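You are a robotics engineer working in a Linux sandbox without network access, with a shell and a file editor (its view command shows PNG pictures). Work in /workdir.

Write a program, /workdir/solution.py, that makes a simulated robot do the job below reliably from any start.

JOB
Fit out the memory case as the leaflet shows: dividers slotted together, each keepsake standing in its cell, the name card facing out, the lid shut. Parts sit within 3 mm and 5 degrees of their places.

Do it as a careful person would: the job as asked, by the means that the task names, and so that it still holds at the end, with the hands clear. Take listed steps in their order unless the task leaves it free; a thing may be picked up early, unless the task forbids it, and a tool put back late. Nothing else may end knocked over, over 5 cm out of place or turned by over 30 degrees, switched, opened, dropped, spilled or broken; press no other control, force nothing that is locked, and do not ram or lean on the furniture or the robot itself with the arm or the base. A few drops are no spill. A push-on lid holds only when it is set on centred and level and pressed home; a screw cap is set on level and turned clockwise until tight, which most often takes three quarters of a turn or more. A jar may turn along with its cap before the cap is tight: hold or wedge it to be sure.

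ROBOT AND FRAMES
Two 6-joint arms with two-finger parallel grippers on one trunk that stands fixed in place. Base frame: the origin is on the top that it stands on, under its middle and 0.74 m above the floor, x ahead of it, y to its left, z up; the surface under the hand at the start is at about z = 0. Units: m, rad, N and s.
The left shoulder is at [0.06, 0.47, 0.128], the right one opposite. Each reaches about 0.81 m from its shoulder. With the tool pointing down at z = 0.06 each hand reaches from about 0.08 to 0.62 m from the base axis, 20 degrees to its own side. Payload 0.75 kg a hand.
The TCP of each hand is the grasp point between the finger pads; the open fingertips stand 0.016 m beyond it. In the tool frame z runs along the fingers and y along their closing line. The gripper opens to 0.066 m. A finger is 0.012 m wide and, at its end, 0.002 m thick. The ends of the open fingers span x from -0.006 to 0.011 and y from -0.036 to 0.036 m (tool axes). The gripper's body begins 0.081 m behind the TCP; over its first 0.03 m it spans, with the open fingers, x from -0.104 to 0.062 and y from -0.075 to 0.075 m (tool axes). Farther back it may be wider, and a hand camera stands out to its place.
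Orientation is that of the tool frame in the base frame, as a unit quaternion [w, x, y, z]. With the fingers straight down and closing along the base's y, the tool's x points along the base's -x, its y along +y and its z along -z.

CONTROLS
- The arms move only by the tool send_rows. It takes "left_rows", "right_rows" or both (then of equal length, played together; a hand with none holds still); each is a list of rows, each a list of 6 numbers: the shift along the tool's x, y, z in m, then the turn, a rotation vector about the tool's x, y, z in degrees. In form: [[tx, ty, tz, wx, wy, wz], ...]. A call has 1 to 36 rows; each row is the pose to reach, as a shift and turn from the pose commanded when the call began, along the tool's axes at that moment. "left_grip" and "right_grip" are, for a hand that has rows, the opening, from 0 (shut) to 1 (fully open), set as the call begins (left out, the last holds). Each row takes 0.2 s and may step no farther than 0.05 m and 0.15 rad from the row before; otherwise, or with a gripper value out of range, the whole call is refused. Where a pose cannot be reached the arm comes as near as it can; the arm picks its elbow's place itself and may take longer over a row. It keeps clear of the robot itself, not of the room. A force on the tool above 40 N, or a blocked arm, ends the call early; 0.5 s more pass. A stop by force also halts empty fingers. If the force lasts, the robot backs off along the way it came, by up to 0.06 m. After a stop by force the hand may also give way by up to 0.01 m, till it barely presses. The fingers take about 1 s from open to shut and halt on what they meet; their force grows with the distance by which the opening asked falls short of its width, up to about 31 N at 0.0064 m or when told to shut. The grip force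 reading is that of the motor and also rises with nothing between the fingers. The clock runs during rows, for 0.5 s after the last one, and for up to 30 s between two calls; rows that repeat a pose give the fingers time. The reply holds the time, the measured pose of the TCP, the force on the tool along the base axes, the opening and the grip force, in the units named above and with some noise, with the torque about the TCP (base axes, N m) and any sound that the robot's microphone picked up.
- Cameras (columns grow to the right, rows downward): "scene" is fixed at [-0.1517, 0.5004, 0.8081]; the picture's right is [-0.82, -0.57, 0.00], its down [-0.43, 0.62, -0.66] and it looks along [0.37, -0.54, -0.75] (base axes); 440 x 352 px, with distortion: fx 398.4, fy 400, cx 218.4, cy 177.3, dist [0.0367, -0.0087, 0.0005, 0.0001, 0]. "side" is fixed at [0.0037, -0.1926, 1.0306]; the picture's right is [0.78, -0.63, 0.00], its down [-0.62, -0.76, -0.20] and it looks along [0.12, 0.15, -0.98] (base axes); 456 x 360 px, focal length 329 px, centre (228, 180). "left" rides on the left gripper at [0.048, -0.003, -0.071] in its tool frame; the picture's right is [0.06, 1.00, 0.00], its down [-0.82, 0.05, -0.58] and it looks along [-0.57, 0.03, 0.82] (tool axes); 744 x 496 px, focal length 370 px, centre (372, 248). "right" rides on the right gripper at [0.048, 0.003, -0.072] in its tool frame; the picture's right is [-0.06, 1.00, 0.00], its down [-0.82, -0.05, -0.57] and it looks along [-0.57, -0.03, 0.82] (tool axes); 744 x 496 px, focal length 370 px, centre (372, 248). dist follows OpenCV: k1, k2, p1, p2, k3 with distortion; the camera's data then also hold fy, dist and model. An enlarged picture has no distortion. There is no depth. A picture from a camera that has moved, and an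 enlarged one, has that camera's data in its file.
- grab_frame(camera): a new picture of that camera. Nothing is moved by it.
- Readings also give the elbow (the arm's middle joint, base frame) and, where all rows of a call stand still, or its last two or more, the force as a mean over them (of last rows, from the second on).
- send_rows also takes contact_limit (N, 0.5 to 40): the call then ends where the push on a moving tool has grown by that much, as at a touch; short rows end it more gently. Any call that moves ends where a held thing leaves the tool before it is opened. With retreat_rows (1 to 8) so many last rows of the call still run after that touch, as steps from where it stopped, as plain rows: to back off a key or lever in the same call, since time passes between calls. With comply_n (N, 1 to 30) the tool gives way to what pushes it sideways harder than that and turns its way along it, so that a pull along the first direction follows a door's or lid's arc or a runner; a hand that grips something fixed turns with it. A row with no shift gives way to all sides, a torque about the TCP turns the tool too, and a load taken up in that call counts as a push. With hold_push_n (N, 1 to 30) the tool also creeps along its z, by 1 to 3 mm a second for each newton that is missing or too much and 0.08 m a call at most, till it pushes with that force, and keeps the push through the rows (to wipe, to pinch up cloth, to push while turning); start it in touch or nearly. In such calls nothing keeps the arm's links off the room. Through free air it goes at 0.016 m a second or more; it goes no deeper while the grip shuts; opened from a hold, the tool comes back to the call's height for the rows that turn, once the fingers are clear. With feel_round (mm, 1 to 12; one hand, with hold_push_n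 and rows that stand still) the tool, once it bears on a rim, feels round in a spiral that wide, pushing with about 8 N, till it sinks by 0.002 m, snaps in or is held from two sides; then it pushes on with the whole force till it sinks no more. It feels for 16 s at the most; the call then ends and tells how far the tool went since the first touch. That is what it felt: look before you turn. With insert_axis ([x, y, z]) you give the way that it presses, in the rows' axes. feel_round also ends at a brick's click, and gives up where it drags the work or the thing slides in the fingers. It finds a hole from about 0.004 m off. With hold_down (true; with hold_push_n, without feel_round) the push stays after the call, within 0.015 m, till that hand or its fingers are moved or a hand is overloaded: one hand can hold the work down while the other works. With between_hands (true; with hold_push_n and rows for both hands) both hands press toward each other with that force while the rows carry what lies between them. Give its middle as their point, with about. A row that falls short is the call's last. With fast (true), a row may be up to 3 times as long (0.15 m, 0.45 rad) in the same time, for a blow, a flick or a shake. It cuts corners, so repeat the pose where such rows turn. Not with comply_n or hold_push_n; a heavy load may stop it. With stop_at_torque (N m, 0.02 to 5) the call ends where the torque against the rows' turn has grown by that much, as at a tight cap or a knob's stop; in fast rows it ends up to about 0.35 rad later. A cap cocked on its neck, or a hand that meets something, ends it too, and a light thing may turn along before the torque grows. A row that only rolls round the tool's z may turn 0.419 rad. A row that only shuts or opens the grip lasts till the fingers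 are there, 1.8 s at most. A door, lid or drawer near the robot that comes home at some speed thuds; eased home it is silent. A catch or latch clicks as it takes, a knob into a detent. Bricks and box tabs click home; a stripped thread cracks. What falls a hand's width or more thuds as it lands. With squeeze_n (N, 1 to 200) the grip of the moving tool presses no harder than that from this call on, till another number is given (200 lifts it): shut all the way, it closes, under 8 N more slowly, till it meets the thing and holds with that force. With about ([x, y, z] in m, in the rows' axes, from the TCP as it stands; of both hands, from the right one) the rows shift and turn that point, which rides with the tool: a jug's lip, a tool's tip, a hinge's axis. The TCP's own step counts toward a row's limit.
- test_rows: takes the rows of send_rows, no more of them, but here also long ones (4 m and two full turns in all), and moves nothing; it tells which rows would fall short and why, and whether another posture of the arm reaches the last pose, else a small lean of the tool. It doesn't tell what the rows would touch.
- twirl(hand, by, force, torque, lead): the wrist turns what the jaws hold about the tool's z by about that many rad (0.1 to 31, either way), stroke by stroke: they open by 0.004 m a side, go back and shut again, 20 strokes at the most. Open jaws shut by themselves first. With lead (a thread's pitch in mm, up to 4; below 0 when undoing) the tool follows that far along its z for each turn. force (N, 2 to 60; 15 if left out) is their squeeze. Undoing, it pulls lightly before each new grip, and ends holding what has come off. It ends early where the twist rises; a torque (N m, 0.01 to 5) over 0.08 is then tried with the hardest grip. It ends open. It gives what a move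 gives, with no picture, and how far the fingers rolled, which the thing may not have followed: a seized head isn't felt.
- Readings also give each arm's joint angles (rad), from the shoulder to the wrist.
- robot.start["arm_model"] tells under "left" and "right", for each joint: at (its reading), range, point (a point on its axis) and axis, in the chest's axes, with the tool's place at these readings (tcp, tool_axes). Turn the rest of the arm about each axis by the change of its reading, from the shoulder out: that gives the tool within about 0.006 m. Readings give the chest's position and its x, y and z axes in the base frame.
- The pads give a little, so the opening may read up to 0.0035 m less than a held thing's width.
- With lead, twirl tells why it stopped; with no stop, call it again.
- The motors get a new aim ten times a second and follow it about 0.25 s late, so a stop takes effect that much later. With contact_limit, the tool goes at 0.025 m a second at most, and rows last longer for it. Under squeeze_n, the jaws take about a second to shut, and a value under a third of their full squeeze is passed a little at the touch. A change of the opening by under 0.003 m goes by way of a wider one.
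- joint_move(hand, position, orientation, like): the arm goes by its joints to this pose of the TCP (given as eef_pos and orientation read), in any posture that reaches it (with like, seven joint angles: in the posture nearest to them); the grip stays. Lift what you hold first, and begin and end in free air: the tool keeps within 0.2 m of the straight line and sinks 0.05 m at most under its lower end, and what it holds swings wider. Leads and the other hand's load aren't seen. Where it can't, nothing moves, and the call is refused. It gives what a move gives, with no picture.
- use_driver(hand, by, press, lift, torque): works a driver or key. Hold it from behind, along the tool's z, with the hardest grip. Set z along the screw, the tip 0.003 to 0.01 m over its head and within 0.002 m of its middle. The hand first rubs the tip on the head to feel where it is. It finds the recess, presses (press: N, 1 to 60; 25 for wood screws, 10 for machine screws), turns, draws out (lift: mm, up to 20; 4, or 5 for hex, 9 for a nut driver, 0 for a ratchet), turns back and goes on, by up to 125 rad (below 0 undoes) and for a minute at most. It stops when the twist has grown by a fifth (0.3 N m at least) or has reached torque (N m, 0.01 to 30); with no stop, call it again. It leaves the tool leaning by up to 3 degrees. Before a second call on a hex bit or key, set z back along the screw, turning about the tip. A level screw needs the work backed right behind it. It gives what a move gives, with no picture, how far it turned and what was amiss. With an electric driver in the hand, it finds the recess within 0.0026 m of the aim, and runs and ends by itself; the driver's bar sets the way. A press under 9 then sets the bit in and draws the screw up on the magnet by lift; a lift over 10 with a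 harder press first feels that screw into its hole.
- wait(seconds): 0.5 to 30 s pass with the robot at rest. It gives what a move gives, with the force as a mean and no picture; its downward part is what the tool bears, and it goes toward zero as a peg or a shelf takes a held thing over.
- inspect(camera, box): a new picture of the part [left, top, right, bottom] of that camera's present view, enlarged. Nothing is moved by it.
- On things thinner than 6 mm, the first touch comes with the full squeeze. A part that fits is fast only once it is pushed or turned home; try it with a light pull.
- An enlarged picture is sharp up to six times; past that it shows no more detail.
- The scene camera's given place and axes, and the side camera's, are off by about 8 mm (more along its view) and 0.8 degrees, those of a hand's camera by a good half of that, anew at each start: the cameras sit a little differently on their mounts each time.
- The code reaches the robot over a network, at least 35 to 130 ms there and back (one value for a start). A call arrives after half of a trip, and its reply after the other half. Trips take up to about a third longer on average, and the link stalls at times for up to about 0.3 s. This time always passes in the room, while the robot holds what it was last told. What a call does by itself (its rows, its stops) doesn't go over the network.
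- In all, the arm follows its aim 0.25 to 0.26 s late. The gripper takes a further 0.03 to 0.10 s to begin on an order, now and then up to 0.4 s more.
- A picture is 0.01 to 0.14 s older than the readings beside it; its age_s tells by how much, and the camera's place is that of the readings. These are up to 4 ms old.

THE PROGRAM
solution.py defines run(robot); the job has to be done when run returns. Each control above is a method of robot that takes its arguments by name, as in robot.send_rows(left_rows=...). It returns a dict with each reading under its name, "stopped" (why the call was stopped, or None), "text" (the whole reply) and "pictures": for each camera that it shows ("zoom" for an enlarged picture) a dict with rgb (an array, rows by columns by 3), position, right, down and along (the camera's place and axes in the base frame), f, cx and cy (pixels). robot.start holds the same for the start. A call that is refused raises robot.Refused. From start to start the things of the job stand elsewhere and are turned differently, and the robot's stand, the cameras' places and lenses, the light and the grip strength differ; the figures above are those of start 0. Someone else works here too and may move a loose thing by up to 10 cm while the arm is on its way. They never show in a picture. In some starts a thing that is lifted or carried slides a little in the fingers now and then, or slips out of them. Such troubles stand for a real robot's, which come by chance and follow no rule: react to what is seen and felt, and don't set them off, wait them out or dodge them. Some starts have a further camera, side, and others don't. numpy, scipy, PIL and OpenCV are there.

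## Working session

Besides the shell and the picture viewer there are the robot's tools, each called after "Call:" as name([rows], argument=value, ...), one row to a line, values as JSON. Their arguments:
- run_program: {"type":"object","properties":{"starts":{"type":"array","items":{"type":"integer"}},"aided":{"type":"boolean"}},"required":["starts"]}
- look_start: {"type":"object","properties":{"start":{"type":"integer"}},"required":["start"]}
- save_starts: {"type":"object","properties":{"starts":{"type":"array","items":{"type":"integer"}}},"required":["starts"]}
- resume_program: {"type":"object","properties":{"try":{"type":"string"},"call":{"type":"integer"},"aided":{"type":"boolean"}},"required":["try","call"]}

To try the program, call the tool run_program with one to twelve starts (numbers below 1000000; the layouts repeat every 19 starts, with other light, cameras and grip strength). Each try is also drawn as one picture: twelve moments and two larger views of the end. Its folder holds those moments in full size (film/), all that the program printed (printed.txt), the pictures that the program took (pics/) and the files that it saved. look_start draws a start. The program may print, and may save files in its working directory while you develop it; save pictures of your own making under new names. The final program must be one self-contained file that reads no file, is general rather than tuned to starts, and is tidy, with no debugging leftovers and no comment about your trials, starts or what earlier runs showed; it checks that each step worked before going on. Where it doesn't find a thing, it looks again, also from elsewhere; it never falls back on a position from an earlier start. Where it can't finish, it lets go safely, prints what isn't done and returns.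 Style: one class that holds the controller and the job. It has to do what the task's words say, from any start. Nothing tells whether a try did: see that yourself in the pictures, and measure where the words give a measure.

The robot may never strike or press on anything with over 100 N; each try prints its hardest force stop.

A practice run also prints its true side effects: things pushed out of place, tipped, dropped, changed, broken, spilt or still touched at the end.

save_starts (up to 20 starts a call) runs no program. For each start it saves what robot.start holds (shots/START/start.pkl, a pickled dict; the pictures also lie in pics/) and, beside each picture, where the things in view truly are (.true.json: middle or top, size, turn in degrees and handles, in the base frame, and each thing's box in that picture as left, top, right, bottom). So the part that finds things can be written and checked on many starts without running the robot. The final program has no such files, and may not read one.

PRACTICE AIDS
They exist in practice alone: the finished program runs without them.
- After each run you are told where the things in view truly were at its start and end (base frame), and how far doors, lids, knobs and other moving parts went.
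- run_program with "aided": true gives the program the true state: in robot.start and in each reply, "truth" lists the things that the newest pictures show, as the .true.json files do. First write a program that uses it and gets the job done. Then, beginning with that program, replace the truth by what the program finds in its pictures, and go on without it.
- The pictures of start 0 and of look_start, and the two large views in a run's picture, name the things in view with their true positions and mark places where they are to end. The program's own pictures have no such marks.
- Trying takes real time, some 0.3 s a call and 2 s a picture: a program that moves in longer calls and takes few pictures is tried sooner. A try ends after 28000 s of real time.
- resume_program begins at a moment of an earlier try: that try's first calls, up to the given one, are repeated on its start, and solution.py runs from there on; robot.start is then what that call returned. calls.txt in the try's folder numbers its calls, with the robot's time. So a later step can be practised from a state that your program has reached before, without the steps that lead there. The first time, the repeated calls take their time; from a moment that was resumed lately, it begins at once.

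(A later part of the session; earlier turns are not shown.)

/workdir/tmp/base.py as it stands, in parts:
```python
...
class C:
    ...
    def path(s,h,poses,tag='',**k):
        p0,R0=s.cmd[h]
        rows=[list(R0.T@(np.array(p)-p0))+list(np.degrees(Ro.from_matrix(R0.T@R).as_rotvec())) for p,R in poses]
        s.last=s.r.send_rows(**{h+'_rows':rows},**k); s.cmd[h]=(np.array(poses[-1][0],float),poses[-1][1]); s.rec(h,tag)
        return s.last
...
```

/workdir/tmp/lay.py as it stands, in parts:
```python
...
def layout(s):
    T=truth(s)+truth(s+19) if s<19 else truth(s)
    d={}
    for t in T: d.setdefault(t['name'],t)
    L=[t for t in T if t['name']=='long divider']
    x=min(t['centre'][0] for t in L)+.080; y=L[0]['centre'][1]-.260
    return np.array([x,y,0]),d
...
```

```bash
cd /workdir && cat src/60_keepsakes.py src/90_tail.py; for f in tmp/dev.py tmp/aid.py tmp/e6.py tmp/off.py tmp/dbg.py tmp/ed.py tmp/t10.py tmp/tr.py tmp/lay.py; do echo "#### $f"; cat $f; done
```

```text
    # ------------------------------------------------------------ keepsakes

    def best_hold(self, hand, name, place, pitch, taking):
        """The best way to have a keepsake in the fingers at a place: its cost and the tool's pose in the keepsake's frame."""
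        form, options = self.bodies[name].shape, []
        least, rolls = (form.width + 9 * MM, [0]) if taking else (form.width + 1 * MM, [0, -2.5, 2.5])
        for yaw in range(0, 360, 15):
            for roll in rolls:
                hold = tool((0, 0, form.tip + 4 * MM), yaw, pitch, roll) @ at(-3.5, 0, -11)
                T = place @ hold
                if self.room(self.gripper_hull(T, least), [name]) < -0.5 * MM:
                    continue
                spare = min(self.room(self.gripper_hull(T @ at(0, 0, -7), least + 10 * MM), [name]), 8 * MM)
                wrist = abs((heading(T) / DEG - self.bearing(hand, T[:3, 3])) % 360 - 180)
                lean = np.arccos(np.clip(-T[2, 2], -1, 1)) / DEG
                options.append((wrist / 100 + lean / 20 + abs(roll) / 6 - spare / (4 * MM), len(options), hold))
        for cost, _, hold in sorted(options):
            T = place @ hold
            for P in (T, T @ at(0, 0, -HOVER) if taking else raised(T, 0.03), raised(T, CARRY_HEIGHT - T[2, 3])):
                q = self.posture(hand, P)
                if q is None or self.room(self.hull(hand, P, q, least)[len(FINGER_HULL) * 2:]) < 8 * MM:
                    break
            else:
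                return cost, hold
        return None

    def plan_carry(self, name, start, goal, pitches):
        """The hand and its two holds that take a keepsake from start to goal, or None."""
        options = []
        for pitch in pitches:
            if options and min(options)[0] < abs(pitch) / 10 - 2.5:
                break
            for hand in HANDS:
                take = self.best_hold(hand, name, start, pitch, True)
                put = take and self.best_hold(hand, name, goal, pitch, False)
                if put:
                    options.append((take[0] + put[0], len(options), hand, take[1], put[1]))
        return min(options)[2:] if options else None

    def plan_keepsake(self, name):
        """The next leg of a keepsake's way: to its cell, or else to a free spot from which a hand can take it there."""
        body, cell = self.bodies[name], self.bodies["case"].T @ KEEPSAKES[name][1]
        plan = self.plan_carry(name, body.T, cell, CELL_PITCHES)
        if plan:
            return (cell, *plan)
        spots = [self.bodies["board"].T @ at(*spot) for spot in FREE_SPOTS]
        for spot in sorted(spots, key=lambda T: np.linalg.norm(T[:3, 3] - body.T[:3, 3])):
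            if self.room(np.array([[*spot[:2, 3], 0.05, 0]]) + [[0, 0, z, 0] for z in (0, -0.012)], [name, "board"]) > 0.04:
                plan = self.plan_carry(name, body.T, spot, CELL_PITCHES + (35, -35, 45, -45))
                if plan and self.plan_carry(name, spot, cell, CELL_PITCHES):
                    return (spot, *plan)
        raise Trouble(f"no hand can take the {name} to its cell")

    def take_keepsake(self, hand, name, hold):
        body, arm = self.bodies[name], self.arms[hand]
        arm.grip = (body.shape.width + 13 * MM) / FULL_OPEN
        self.move(hand, body.T @ hold @ at(0, 0, -30), **{hand + "_grip": arm.grip})
        self.settle(hand, body.T @ hold @ at(0, 0, -30), 2 * MM)
        self.move(hand, body.T @ hold, speed=0.01)
        self.settle(hand, body.T @ hold, tries=3)
        width = self.set_grip(hand, 0, squeeze_n=15)
        grasp = inv(self.where(hand)) @ body.T
        print("   grasp", round(width * 1000, 1), "of", round(body.shape.width * 1000, 1), self.now[hand + "_grasp_force"], mm(delta(grasp, inv(hold))))
        if abs(width - body.shape.width) > 5 * MM:
            raise Trouble(f"the {name} is not between the fingers")
        grasp[1, 3] -= apply(grasp, [0, 0, body.shape.tip + 4 * MM])[1]
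        arm.held, body.grasp = name, grasp
        self.move(hand, raised(self.where(hand), 0.012), speed=0.006, free=False)

    def put_keepsake(self, hand, name, goal, hold):
        body, arm = self.bodies[name], self.arms[hand]
        self.travel(hand, raised(goal @ hold, CARRY_HEIGHT - (goal @ hold)[2, 3]), CARRY_HEIGHT, speed=0.028)
        view = self.look(hand)
        print("   above", view.support is not None, round(self.now[hand + "_opening"] * 1000, 1), "view", self.nv)
        T = goal @ hold
        T[:3, 3] += goal[:3, 3] - (T @ body.grasp)[:3, 3]
        self.move(hand, raised(T, 0.036), speed=0.01)
        self.settle(hand, raised(T, 0.036), 1.5 * MM, 3)
        self.move(hand, raised(T, 2 * MM), speed=0.007)
        self.settle(hand, raised(T, 1.2 * MM), 0.6 * MM, 5)
        print("   put", mm(delta(self.where(hand), T)), self.now[hand + "_ft_force"], "call", self.robot.n)
        widths = body.shape.width + np.array([12, 9, 6, 3]) * MM
        width = next((w for w in widths if self.room(self.gripper_hull(raised(T, 4 * MM), w), [name]) > 0), widths[-1])
        arm.held = None
        self.set_grip(hand, width, squeeze_n=200)
        self.move(hand, raised(T, 0.05), speed=0.009, free=False)
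        self.set_grip(hand, FULL_OPEN)
        body.T = goal

    def carry_keepsake(self, name):
        body = self.bodies[name]
        goal, hand, take, put = self.plan_keepsake(name)
        self.park(OTHER[hand])
        self.travel(hand, body.T @ take @ at(0, 0, -HOVER), CARRY_HEIGHT)
        self.sight(hand, name)
        self.take_keepsake(hand, name, take)
        self.put_keepsake(hand, name, goal, put)
        self.sight(hand, name)


def run(robot):
    MemoryCaseJob(robot).run()
#### tmp/dev.py
import pickle, os, time, traceback
np.set_printoptions(precision=2, suppress=True, linewidth=200)
def mm(d): d = np.asarray(d); return np.r_[d[:3] * 1000, d[3:] / DEG].round(2)
def draw(v, label=''):
    im = np.clip(v.rgb[..., ::-1], 0, 255).astype(np.uint8).copy()
    cs, _ = cv2.findContours(v.hidden, cv2.RETR_LIST, cv2.CHAIN_APPROX_NONE); cv2.drawContours(im, cs, -1, (255, 0, 255), 1)
    S = getattr(v, 'samples', None)
    if S is not None:
        for p, t, ok in zip(S.uv, S.tangent, S.found):
            cv2.line(im, tuple((((p - t) + .5) * 16 - 8).astype(int)), tuple((((p + t) + .5) * 16 - 8).astype(int)), (0, 255, 0) if ok else (0, 0, 255), 1, cv2.LINE_AA, 4)
    for P, c in getattr(v, 'marks', []):
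        cv2.polylines(im, [(np.asarray(P) * 16).astype(np.int32)], True, c, 1, cv2.LINE_AA, 4)
    im = np.ascontiguousarray(im[::-1, ::-1]) if v.camera in HANDS else im
    cv2.putText(im, label, (4, 14), 0, .5, (0, 255, 255), 1)
    return im
class Counter:
    def __init__(s, robot): s.r = robot; s.start = robot.start; s.truth = {t["name"]: t for t in robot.start.get("truth", [])}; s.fresh = set(); s.n = 0; s.Refused = robot.Refused; s.log = []
    def __getattr__(s, k):
        def f(**a):
            s.n += 1; r = getattr(s.r, k)(**a)
            if k == 'send_rows' and (r['stopped'] or 'out of reach' in r['text']):
                print(f'   [call {s.n} ended early: {r["stopped"]}', *[l for l in r['text'].split('\n') if 'reach' in l], ']')
            snd = [l for l in r['text'].split('\n') if 'sound' in l.lower() or 'heard' in l.lower()]
            if snd: print(f'   [call {s.n}]', snd)
            if r.get('pictures') and 'truth' in r: s.truth.update({t['name']: t for t in r['truth']}); s.fresh = {t['name'] for t in r['truth']}
            s.log.append((s.n, k, a, {x: y for x, y in r.items() if x != 'pictures'}))
            return r
        return f
class Dev(MemoryCaseJob):
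    nv = 0; last = None
    def __init__(s, robot):
        super().__init__(Counter(robot)); s.t0 = time.time(); s.fixlog = []
    def flush(s):
        v = s.last
        if v is None: return
        cv2.imwrite(f'v{v.number:03d}.jpg', draw(v, f'{v.number} {v.camera} call {v.call} {getattr(s, "stage", "")}'), [1, 92])
        s.last = None
    def hand_view(s, hand, picture):
        s.flush(); v = super().hand_view(hand, picture); s.nv += 1; v.number = s.nv; v.call = s.robot.n; s.last = v
        d = dict(vars(v)); d['rgb'] = cv2.imencode('.png', v.rgb.astype(np.uint8))[1]; d['hidden'] = cv2.imencode('.png', v.hidden)[1]; d['fingers'] = cv2.imencode('.png', v.fingers)[1]
        pickle.dump((d, s.state()), open(f'v{v.number:03d}.pkl', 'wb'))
        return v
    def learn(s, hand, q, error, cov):
        s.fixlog.append((hand, q, error, cov, s.misreading(hand, q, True), s.arms[hand].aim, s.nv, s.arms[hand].held)); super().learn(hand, q, error, cov)
    def state(s):
        d = {k: v for k, v in vars(s).items() if k not in ('robot', 'last', 'fixlog', 'bodies', 'arms', 'now', 't0')}
        d['truth'] = dict(s.robot.truth); d['fresh'] = s.robot.fresh
        d['now'] = {k: v for k, v in s.now.items() if k != 'pictures'}
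        d['bodies'] = {n: {k: v for k, v in vars(b).items() if k != 'shape'} for n, b in s.bodies.items()}
        d['arms'] = {h: {k: v for k, v in vars(a).items() if k != 'gain'} for h, a in s.arms.items()}
        return d
    def finish(s):
        s.flush(); pickle.dump((s.fixlog, s.robot.log), open('log.pkl', 'wb'))
        print('calls', s.robot.n, 'views', s.nv, 'robot time', s.now['time'], 'real', round(time.time() - s.t0))
def run(robot):
    pickle.dump(robot.start, open('start.pkl', 'wb'))
    j = Dev(robot)
    try: main(j)
    except Exception: print(traceback.format_exc())
    j.finish()
#### tmp/aid.py
def true_pose(t,o,board):
    "pose of a keepsake's base in my world from truth t; o = true board origin"
    p=np.array(t['centre'])-o; h=t['size'][2]
    if t['tilt']:
        out=np.array([MAT_X[0]*MM-p[0],p[0]-MAT_X[1]*MM,MAT_Y[0]*MM-p[1],p[1]-MAT_Y[1]*MM]); d=np.array([[-1,0,0],[1,0,0],[0,-1,0],[0,1,0]])[out.argmax()]
        R=rot(np.cross([0,0,1],d)*t['tilt']*DEG); return board@pose(p-R[:,2]*h/2,R)
    z=min((0,MAT_Z*MM,FLOOR_Z*MM),key=lambda z:abs(z-p[2]+h/2))
    return board@pose([p[0],p[1],z])
KN={'lighthouse':'model lighthouse','sand jar':'little sand jar','shell':'sea urchin shell','compass':'pocket compass','pebble':'beach pebble','buoy':'model buoy','reel':'kite string reel','larch cone':'larch cone','film tub':'green-topped film tub'}
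def origin(j):
    L=[t for t in j.robot.start['truth'] if t['name']=='long divider']
    if not L: return np.array([.265,-.015,0])
    return np.array([min(t['centre'][0] for t in L)+.080,L[0]['centre'][1]-.260,0])
def tpose(j,n): return true_pose(j.robot.truth[KN[n]],origin(j),j.bodies['board'].T)
#### tmp/e6.py
def spot(j,view,names):
    j.nspot=getattr(j,'nspot',0)+1; print('explore',view.camera,view.support is not None,j.nv)
    return set(names) if j.nspot>=8 else set()
def sight(j,hand,name):
    b=j.bodies[name]; v=j.look(hand)
    c=apply(b.T,[0,0,.015])+.04*np.array(np.meshgrid([-1,1],[-1,1],[-.4,.4])).reshape(3,-1).T
    T=tpose(j,name); t=j.robot.truth[KN[name]]
    print('   sight',v.support is not None,'view',j.nv,'true-believed',mm(delta(T,b.T))[:3],'tilt',t['tilt'],KN[name] in j.robot.fresh)
    b.T=T
Dev.spot=spot; Dev.sight=sight
def main(j):
    j.survey_board()
    for n in KN:
        if KN[n] in j.robot.truth: j.add_body(n,KEEPSAKES[n][0],tpose(j,n),sure=False)
    t=j.robot.truth['glazed lid']; j.add_body('lid',lid_shape(),j.bodies['board'].T@pose([*(np.array(t['centre'])-origin(j))[:2],.006],rot([0,0,(t['yaw']+90)*DEG])),sure=False)
    j.stage='explore'; j.explore(['x'])
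    for n in KN: j.add_body(n,KEEPSAKES[n][0],tpose(j,n),sure=False)
    j.park('left'); j.park('right')
    for n in list(PARTS)[:4]:
        print(n, j.robot.n); j.stage=n
        if n=='left short divider': j.park('left')
        j.fit_part(n)
    for n in KEEPSAKES:
        print(n, j.robot.n); j.stage=n
        for k in range(3):
            try: j.carry_keepsake(n)
            except Trouble as e:
                print('  TROUBLE',e)
                for h in HANDS:
                    j.arms[h].held=None
                    if j.where(h)[2,3]<.09: j.set_grip(h,.045); j.move(h,raised(j.where(h),.06),free=False)
                    j.set_grip(h,FULL_OPEN)
            if np.linalg.norm((inv(j.bodies['case'].T@KEEPSAKES[n][1])@j.bodies[n].T)[:3,3])<.004: break
    j.stage='final'; j.nspot=5; j.explore(['x'],j.bodies['case'].T[:3,3])
#### tmp/off.py
# offline: rebuild a job from a saved view
import sys; sys.path.insert(0,'/workdir/tmp')
from dbg import *
class Fake:
    def __init__(s,start): s.start=start
def forms(n):
    if n=='board': return board_shape()
    if n=='case': return case_shape()
    if n in PARTS: return PARTS[n][0]
    if n=='lid': return lid_shape()
    if n=='leaflet': return LEAFLET[0]
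    if n in KEEPSAKES: return KEEPSAKES[n][0]
    return None
def load(run,k,cls=MemoryCaseJob):
    j=cls(Fake(pickle.load(open(f'/workdir/runs/{run}/start.pkl','rb'))))
    d,st=pickle.load(open(f'/workdir/runs/{run}/v{k:03d}.pkl','rb'))
    v=NS(**d); v.rgb=cv2.imdecode(d['rgb'],1).astype(np.float32); v.hidden=cv2.imdecode(d['hidden'],0)
    if 'fingers' in d: v.fingers=cv2.imdecode(d['fingers'],0)
    j.now=st['now']; j.st=st
    for n,b in st['bodies'].items(): j.bodies[n]=NS(**b); j.bodies[n].shape=forms(n)
    for h,a in st['arms'].items():
        vars(j.arms[h]).update(a); arm=j.arms[h]
        if arm.fixes: arm.gain=np.linalg.inv(j.kinship(arm.fixes,arm.fixes)+block_diag(*[f.covariance for f in arm.fixes]))
    return j,v
#### tmp/dbg.py
import sys; sys.path.insert(0,'/workdir/tmp')
from job import *
import pickle,json,glob,time
np.set_printoptions(precision=3,suppress=True,linewidth=200)
def draw(v,S=None,z=1,gain=1.0):
    im=np.clip(v.rgb[...,::-1]*gain,0,255).astype(np.uint8)
    cs,_=cv2.findContours(v.hidden,cv2.RETR_LIST,cv2.CHAIN_APPROX_NONE); im=im.copy(); cv2.drawContours(im,cs,-1,(255,0,255),1)
    im=cv2.resize(im,None,fx=z,fy=z,interpolation=cv2.INTER_CUBIC)
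    S=getattr(v,'samples',None) if S is None else S
    if S is not None:
        for p,t,ok in zip(S.uv,S.tangent,S.found):
            cv2.line(im,tuple((((p-t*1.2)+.5)*z*16-8).astype(int)),tuple((((p+t*1.2)+.5)*z*16-8).astype(int)),(0,255,0) if ok else (0,0,255),1,cv2.LINE_AA,4)
    return np.ascontiguousarray(im[::-1,::-1]) if v.camera in HANDS else im
def sheet(ims,out,cols=3,scale=1.0):
    ims=[cv2.resize(i,None,fx=scale,fy=scale,interpolation=cv2.INTER_AREA) for i in ims]
    H=max(i.shape[0] for i in ims); W=max(i.shape[1] for i in ims); M=np.zeros((H*((len(ims)+cols-1)//cols),W*cols,3),np.uint8)
    for k,i in enumerate(ims): M[k//cols*H:k//cols*H+i.shape[0],k%cols*W:k%cols*W+i.shape[1]]=i
    cv2.imwrite(out,M)
def truth(s):
    T={}
    for f in sorted(glob.glob(f'/workdir/shots/{s}/pics/*.true.json')):
        for t in json.load(open(f))['things']: T[(t['name'],tuple(t['centre']))]=t
    return list(T.values())
def mm(d): d=np.asarray(d); return np.r_[d[:3]*1000,d[3:]/DEG].round(2)
#### tmp/ed.py
def sub(f,a,b,cnt=1):
    f='/workdir/'+f; s=open(f).read(); assert a in s,(f,a); open(f,'w').write(s.replace(a,b,cnt))
def cut(f,a,b,new):
    "replace from a up to (not including) b; b None = end"
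    f='/workdir/'+f; s=open(f).read(); i=s.index(a); k=len(s) if b is None else s.index(b,i+1); open(f,'w').write(s[:i]+new+s[k:])
#### tmp/t10.py
import sys; sys.path.insert(0,'/workdir/tmp')
from off import *; from lay import layout,KN
exec(open('/workdir/tmp/tp.py').read())
def world(s):
    j=MemoryCaseJob(Fake(pickle.load(open(f'/workdir/shots/{s}/start.pkl','rb')))); o,d=layout(s); B=pose(o)
    j.add_body('board',board_shape(),B); j.add_body('case',case_shape(),B); j.add_body('leaflet',LEAFLET[0],B@LEAFLET[1],sure=False)
    for n,(f,st,seat) in PARTS.items(): j.add_body(n,f,B@(st if f is CARD else seat))
    t=d['glazed lid']; j.add_body('lid',lid_shape(),pose([*t['centre'][:2],.006],rot([0,0,(t['yaw']+90)*DEG])))
    for n,k in KN.items(): j.add_body(k,KEEPSAKES[k][0],true_pose(d[n],o,B),sure=False)
    return j
if __name__=='__main__':
  for s in map(int,sys.argv[1:]):
    j=world(s); t0=time.time(); line=f'{s:2d}'
    for n,(f,cell) in KEEPSAKES.items():
        g=j.bodies['case'].T@cell; line+=f' | {n[:4]}'
        for leg in range(2):
            try: goal,*p=j.plan_keepsake(n)
            except Trouble: line+=' NONE'; break
            e=[Rotation.from_matrix(h[:3,:3]@np.diag([-1,1,-1])).as_euler('ZYX',degrees=True) for h in p[1:]]
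            line+=f' {p[0][0]} p{-e[0][1]:.0f} {e[0][0]:.0f}>{e[1][0]:.0f}'+(f' r{e[1][2]:.0f}' if abs(e[1][2])>1 else '')
            j.bodies[n].T=goal
            if np.allclose(goal,g): break
            line+=f' VIA{(inv(j.bodies["board"].T)@goal)[:2,3]*1000}'
        j.bodies[n].T=g
    print(line,round(time.time()-t0),flush=True)
#### tmp/tr.py
import pickle,sys
sys.path.insert(0,'/workdir/tmp')
from off import *
run,key,a0,a1=sys.argv[1],sys.argv[2],int(sys.argv[3]),int(sys.argv[4])
f,log=pickle.load(open(f'/workdir/runs/{run}/log.pkl','rb'))
for n,k,a,r in log:
    if a0<=n<=a1:
        h='left' if 'left_rows' in a else 'right'
        t=[t for t in r.get('truth',[]) if key in t['name']]
        print(n,k[:4],h[0],len(a.get(h+'_rows',[])),r.get('time'),r.get(h+'_eef_pos'),r.get(h+'_opening'),r.get(h+'_ft_force'),[(x['centre'],x['tilt'],x['yaw']) for x in t],r.get('stopped') or '')
#### tmp/lay.py
import sys; sys.path.insert(0,'/workdir/tmp')
from dbg import *
KN={'model lighthouse':'lighthouse','little sand jar':'sand jar','sea urchin shell':'shell','pocket compass':'compass','beach pebble':'pebble','model buoy':'buoy','kite string reel':'reel','larch cone':'larch cone','green-topped film tub':'film tub'}
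def layout(s):
    T=truth(s)+truth(s+19) if s<19 else truth(s)
    d={}
    for t in T: d.setdefault(t['name'],t)
    L=[t for t in T if t['name']=='long divider']
    x=min(t['centre'][0] for t in L)+.080; y=L[0]['centre'][1]-.260
    return np.array([x,y,0]),d
if __name__=='__main__':
    im=np.full((1000,1300,3),255,np.uint8)
    def px(x,y): return (int(650-y*1000*1.0),int(480-x*1000*1.0))
    def rect(x0,x1,y0,y1,c): cv2.rectangle(im,px(x0/1000,y0/1000),px(x1/1000,y1/1000),c,1)
    rect(*MAT_X,*MAT_Y,(0,150,0)); rect(-84,84,-114,114,(0,0,100)); rect(207,350,-200,216,(100,100,100)); rect(9,177,151,379,(0,0,100))
    for x in (-80,-33): rect(x-2,x+2,155,365,(0,100,200)); rect(x-2,x+2,-305,-155,(200,100,0))
    rect(19,21,-220,-170,(0,0,0))
    for s in range(19):
        o,d=layout(s); line=f'{s:2d} o={o[:2]} '
        for n,k in KN.items():
            if n in d:
                p=np.array(d[n]['centre'])-o; t=d[n]['tilt']
                line+=f' {k[:3]}({p[0]*1000:4.0f},{p[1]*1000:4.0f}{"/"+str(t) if t else ""})'
                cv2.circle(im,px(*p[:2]),15,(0,0,255) if t else (200,0,0),1); cv2.putText(im,str(s),tuple(np.array(px(*p[:2]))+[-7,4]),0,.35,(0,0,0),1)
            else: line+=f' {k[:3]}(?)'
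        p=np.array(d['glazed lid']['centre'])-o; line+=f" lid({p[0]*1000:.0f},{p[1]*1000:.0f},{d['glazed lid']['yaw']},t{d['glazed lid']['tilt']})"
        print(line)
        for c,r in (((0,0),.053),((.06,.47),.115),((.06,-.47),.115)): cv2.circle(im,px(c[0]-o[0],c[1]-o[1]),int(r*1000),(170,170,170),1)
    cv2.imwrite('/workdir/tmp/a.png',im)
```

```bash
cd /workdir && ls runs/014_start0 | head -30; ls runs/014_start0/film | head; cat tmp/tp.py | head -5; cat tmp/t14.py; cat tmp/ds.py; cat tmp/mont.py; python3 -c "
import sys; sys.path.insert(0,'tmp')
from lay import *
o,d=layout(0)
for n in d: print(d[n])
"
```

```text
calls.txt
film
film.png
log.pkl
pics
printed.txt
solution.py
start.pkl
v001.jpg
v001.pkl
v002.jpg
v002.pkl
v003.jpg
v003.pkl
v004.jpg
v004.pkl
v005.jpg
v005.pkl
v006.jpg
v006.pkl
v007.jpg
v007.pkl
v008.jpg
v008.pkl
v009.jpg
v009.pkl
v010.jpg
v010.pkl
v011.jpg
v011.pkl
00_0s.png
01_29s.png
02_58s.png
03_84s.png
04_109s.png
05_145s.png
06_199s.png
07_245s.png
08_306s.png
09_377s.png
def true_pose(t,o,board):
    "pose of a keepsake's base in my world from truth t; o = true board origin"
    p=np.array(t['centre'])-o; h=t['size'][2]
    if t['tilt']:
        out=np.array([MAT_X[0]*MM-p[0],p[0]-MAT_X[1]*MM,MAT_Y[0]*MM-p[1],p[1]-MAT_Y[1]*MM]); d=np.array([[-1,0,0],[1,0,0],[0,-1,0],[0,1,0]])[out.argmax()]
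from ds import *
D=dataset(); TINT=pickle.load(open('/workdir/tmp/tint.pkl','rb')); part=int(sys.argv[1]); out=[]
for i,e in enumerate(D):
    if i%2!=part: continue
    j,v=unpack(e); j.arms[v.camera].tint=TINT[e['tag'][:2]]
    if getattr(v,'held',{}) or i in (51,52,29,155): continue
    for n in KEEPSAKES: j.bodies.pop(n,None)
    t0=time.time(); F=j.spot(v,list(KEEPSAKES)); dt=time.time()-t0
    for n in KEEPSAKES:
        T=e['truth'].get(n); f=KEEPSAKES[n][0]; vis=False; rng=0
        if T is not None:
            c=apply(T,[0,0,f.height*.6]); eye=v.T[:3,3]; vis=bool(j.in_sight(v,c[None])[0] and j.cast(eye,(c-eye)[None])[0][0]>.98); rng=np.linalg.norm(c-eye)
        out.append((i,e['tag'],n,vis,rng,T,F.get(n),dt))
pickle.dump(out,open(f'/workdir/tmp/det{part}.pkl','wb'))
# dataset of located views with true keepsake poses -> tmp/ds_*.pkl
import sys; sys.path.insert(0,'/workdir/tmp')
from off import *; from lay import layout,KN
exec(open('/workdir/tmp/tp.py').read())
import os
def pack(j,v,truth,tag):
    v.rgb=v.rgb.astype(np.uint8); v.samples=None
    return dict(tag=tag,view=v,bodies={n:b.T for n,b in j.bodies.items()},truth=truth)
def from_shot(s):
    j=MemoryCaseJob(Fake(pickle.load(open(f'/workdir/shots/{s}/start.pkl','rb')))); o,d=layout(s%19); B=pose(o)
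    j.add_body('board',board_shape(),B); j.add_body('case',case_shape(),B,doubt=j.case_play()); j.add_body('leaflet',LEAFLET[0],B@LEAFLET[1],sure=False)
    for n,(f,st,seat) in PARTS.items(): j.add_body(n,f,B@st)
    t=d['glazed lid']; j.add_body('lid',lid_shape(),pose([*t['centre'][:2],.006],rot([0,0,(t['yaw']+90)*DEG])),sure=False)
    out=[]
    for h in HANDS:
        pic=j.robot.start['pictures'][h]; j.calibrate(h,j.make_view(h,pic)); v=j.hand_view(h,pic)
        if j.locate(v) is not None: out.append(pack(j,v,{k:true_pose(d[n],o,B) for n,k in KN.items()},(f's{s}',h,0)))
    return out
def from_run(run):
    out=[]; s=int(run.split('start')[1]); o,d=layout(s%19)
    for f in sorted(glob.glob(f'/workdir/runs/{run}/v*.pkl')):
        k=int(f[-7:-4]); j,v=load(run,k)
        if 'board' not in j.bodies or v.f>400 or v.call==0 or j.st.get('stage') in PARTS and k%4: continue
        for n in PARTS:
            if np.linalg.norm(j.bodies[n].T[:2,3]-j.bodies['case'].T[:2,3])<.06: j.bodies[n].sure=False
        if j.locate(v) is None: continue
        held=[a.held for a in j.arms.values()]
        tr={k_:true_pose(j.st['truth'][n],o,j.bodies['board'].T) for n,k_ in KN.items() if n in j.st['fresh'] and k_ not in held}
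        v.held={n:v.T@inv(j.arms[v.camera].mount)@j.bodies[n].grasp for n in held if n in KEEPSAKES and j.arms[v.camera].held==n}
        out.append(pack(j,v,tr,(run,v.camera,k)))
    return out
def unpack(e):
    j=MemoryCaseJob(Fake(START)); v=NS(**vars(e['view'])); v.rgb=v.rgb.astype(np.float32)
    for n,T in e['bodies'].items():
        if n not in KEEPSAKES: j.add_body(n,FORMS[n],T)
    for n,T in e['truth'].items(): j.add_body(n,KEEPSAKES[n][0],T,sure=False)
    return j,v
START=pickle.load(open('/workdir/shots/0/start.pkl','rb')); FORMS={n:forms(n) for n in ['board','case','lid','leaflet',*PARTS]}
def dataset(): return [e for f in sorted(glob.glob('/workdir/tmp/ds_*.pkl')) for e in pickle.load(open(f,'rb'))]
if __name__=='__main__':
    for a in sys.argv[1:]:
        D=sum([from_shot(s) for s in range(38)],[]) if a=='shots' else from_run(a)
        print(a,len(D)); pickle.dump(D,open(f'/workdir/tmp/ds_{a}.pkl','wb'))
import cv2,numpy as np,sys
def mont(files,out,cols=2,scale=1.0,label=True):
    ims=[]
    for f in files:
        rot=f.endswith('@')
        im=cv2.imread(f.rstrip('@'))
        if im is None: print('missing',f); continue
        if rot: im=np.ascontiguousarray(im[::-1,::-1])
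        if scale!=1: im=cv2.resize(im,None,fx=scale,fy=scale,interpolation=cv2.INTER_AREA if scale<1 else cv2.INTER_CUBIC)
        if label: cv2.putText(im,f.split('/')[-1][:-4],(4,14),0,0.5,(0,255,255),1)
        ims.append(im)
    H=max(i.shape[0] for i in ims); W=max(i.shape[1] for i in ims)
    rows=(len(ims)+cols-1)//cols
    M=np.zeros((H*rows,W*cols,3),np.uint8)
    for k,i in enumerate(ims): M[k//cols*H:k//cols*H+i.shape[0],k%cols*W:k%cols*W+i.shape[1]]=i
    cv2.imwrite(out,M)
if __name__=='__main__':
    mont(sys.argv[4:],sys.argv[1],int(sys.argv[2]),float(sys.argv[3]))
{'name': 'long divider', 'centre': [0.185, 0.245, 0.021], 'size': [0.211, 0.004, 0.03], 'yaw': -90.0, 'tilt': 0, 'foot_top_z': [0.006, 0.036], 'box': [167, 80, 208, 131]}
{'name': 'short divider', 'centre': [0.185, -0.245, 0.021], 'size': [0.151, 0.004, 0.03], 'yaw': -90.0, 'tilt': 0, 'foot_top_z': [0.006, 0.036], 'box': [268, 203, 303, 243]}
{'name': 'model lighthouse', 'centre': [0.137, -0.149, 0.018], 'size': [0.025, 0.025, 0.031], 'yaw': 13.0, 'tilt': 16, 'foot_top_z': [-0.001, 0.037], 'box': [249, 204, 257, 212]}
{'name': 'little sand jar', 'centre': [0.265, -0.319, 0.022], 'size': [0.027, 0.027, 0.031], 'yaw': 72.0, 'tilt': 0, 'foot_top_z': [0.006, 0.037], 'box': [315, 221, 326, 230]}
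{'name': 'sea urchin shell', 'centre': [0.402, 0.091, 0.017], 'size': [0.035, 0.035, 0.022], 'yaw': -29.0, 'tilt': 0, 'foot_top_z': [0.006, 0.028], 'box': [263, 96, 273, 107]}
{'name': 'pocket compass', 'centre': [0.384, -0.34, 0.013], 'size': [0.035, 0.035, 0.014], 'yaw': 33.0, 'tilt': 0, 'foot_top_z': [0.006, 0.02]}
{'name': 'beach pebble', 'centre': [0.138, 0.045, 0.012], 'size': [0.036, 0.036, 0.019], 'yaw': 6.0, 'tilt': 17, 'foot_top_z': [-0.003, 0.027], 'box': [209, 155, 219, 167]}
{'name': 'model buoy', 'centre': [0.163, -0.35, 0.021], 'size': [0.031, 0.031, 0.03], 'yaw': 86.0, 'tilt': 0, 'foot_top_z': [0.006, 0.036], 'box': [297, 250, 308, 261]}
{'name': 'kite string reel', 'centre': [0.324, -0.279, 0.019], 'size': [0.03, 0.03, 0.026], 'yaw': 2.0, 'tilt': 0, 'foot_top_z': [0.006, 0.032], 'box': [320, 198, 332, 208]}
{'name': 'larch cone', 'centre': [0.238, -0.383, 0.022], 'size': [0.03, 0.03, 0.031], 'yaw': -100.0, 'tilt': 0, 'foot_top_z': [0.006, 0.037], 'box': [323, 242, 333, 253]}
{'name': 'green-topped film tub', 'centre': [0.064, 0.143, 0.015], 'size': [0.033, 0.033, 0.029], 'yaw': -105.0, 'tilt': 0, 'foot_top_z': [0.0, 0.029], 'box': [171, 145, 182, 158]}
{'name': 'glazed lid', 'centre': [0.358, 0.25, 0.021], 'size': [0.228, 0.168, 0.03], 'yaw': -90.0, 'tilt': 0, 'foot_top_z': [0.006, 0.037], 'box': [187, 37, 269, 115]}
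{'name': 'seaside name card', 'centre': [0.285, -0.21, 0.022], 'size': [0.05, 0.002, 0.032], 'yaw': -90.0, 'tilt': 0, 'foot_top_z': [0.006, 0.038], 'box': [296, 187, 309, 201]}
{'name': 'memory case', 'centre': [0.262, -0.015, 0.028], 'size': [0.228, 0.174, 0.044], 'yaw': -90.0, 'tilt': 0, 'foot_top_z': [0.006, 0.05], 'box': [214, 105, 302, 195]}
```

View /workdir/start0/pics/000_scene.png

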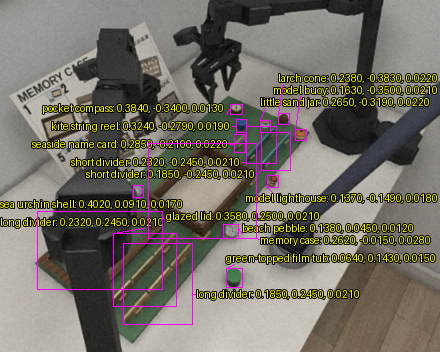

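```bash
cd /workdir && python3 tmp/mont.py tmp/a.png 3 0.7 runs/014_start0/v003.jpg runs/014_start0/v004.jpg runs/014_start0/v005.jpg runs/014_start0/v006.jpg runs/014_start0/v007.jpg runs/014_start0/v008.jpg runs/014_start0/v009.jpg runs/014_start0/v010.jpg runs/014_start6/v004.jpg; grep -n "explore" runs/014_start0/printed.txt
```

```text
1:explore left True 7
2:explore left True 8
3:explore left True 9
4:explore right True 10
5:explore right True 11
6:explore right True 12
7:explore right True 13
8:explore left True 14
131:explore left True 88
132:explore left True 89
133:explore left True 90
```

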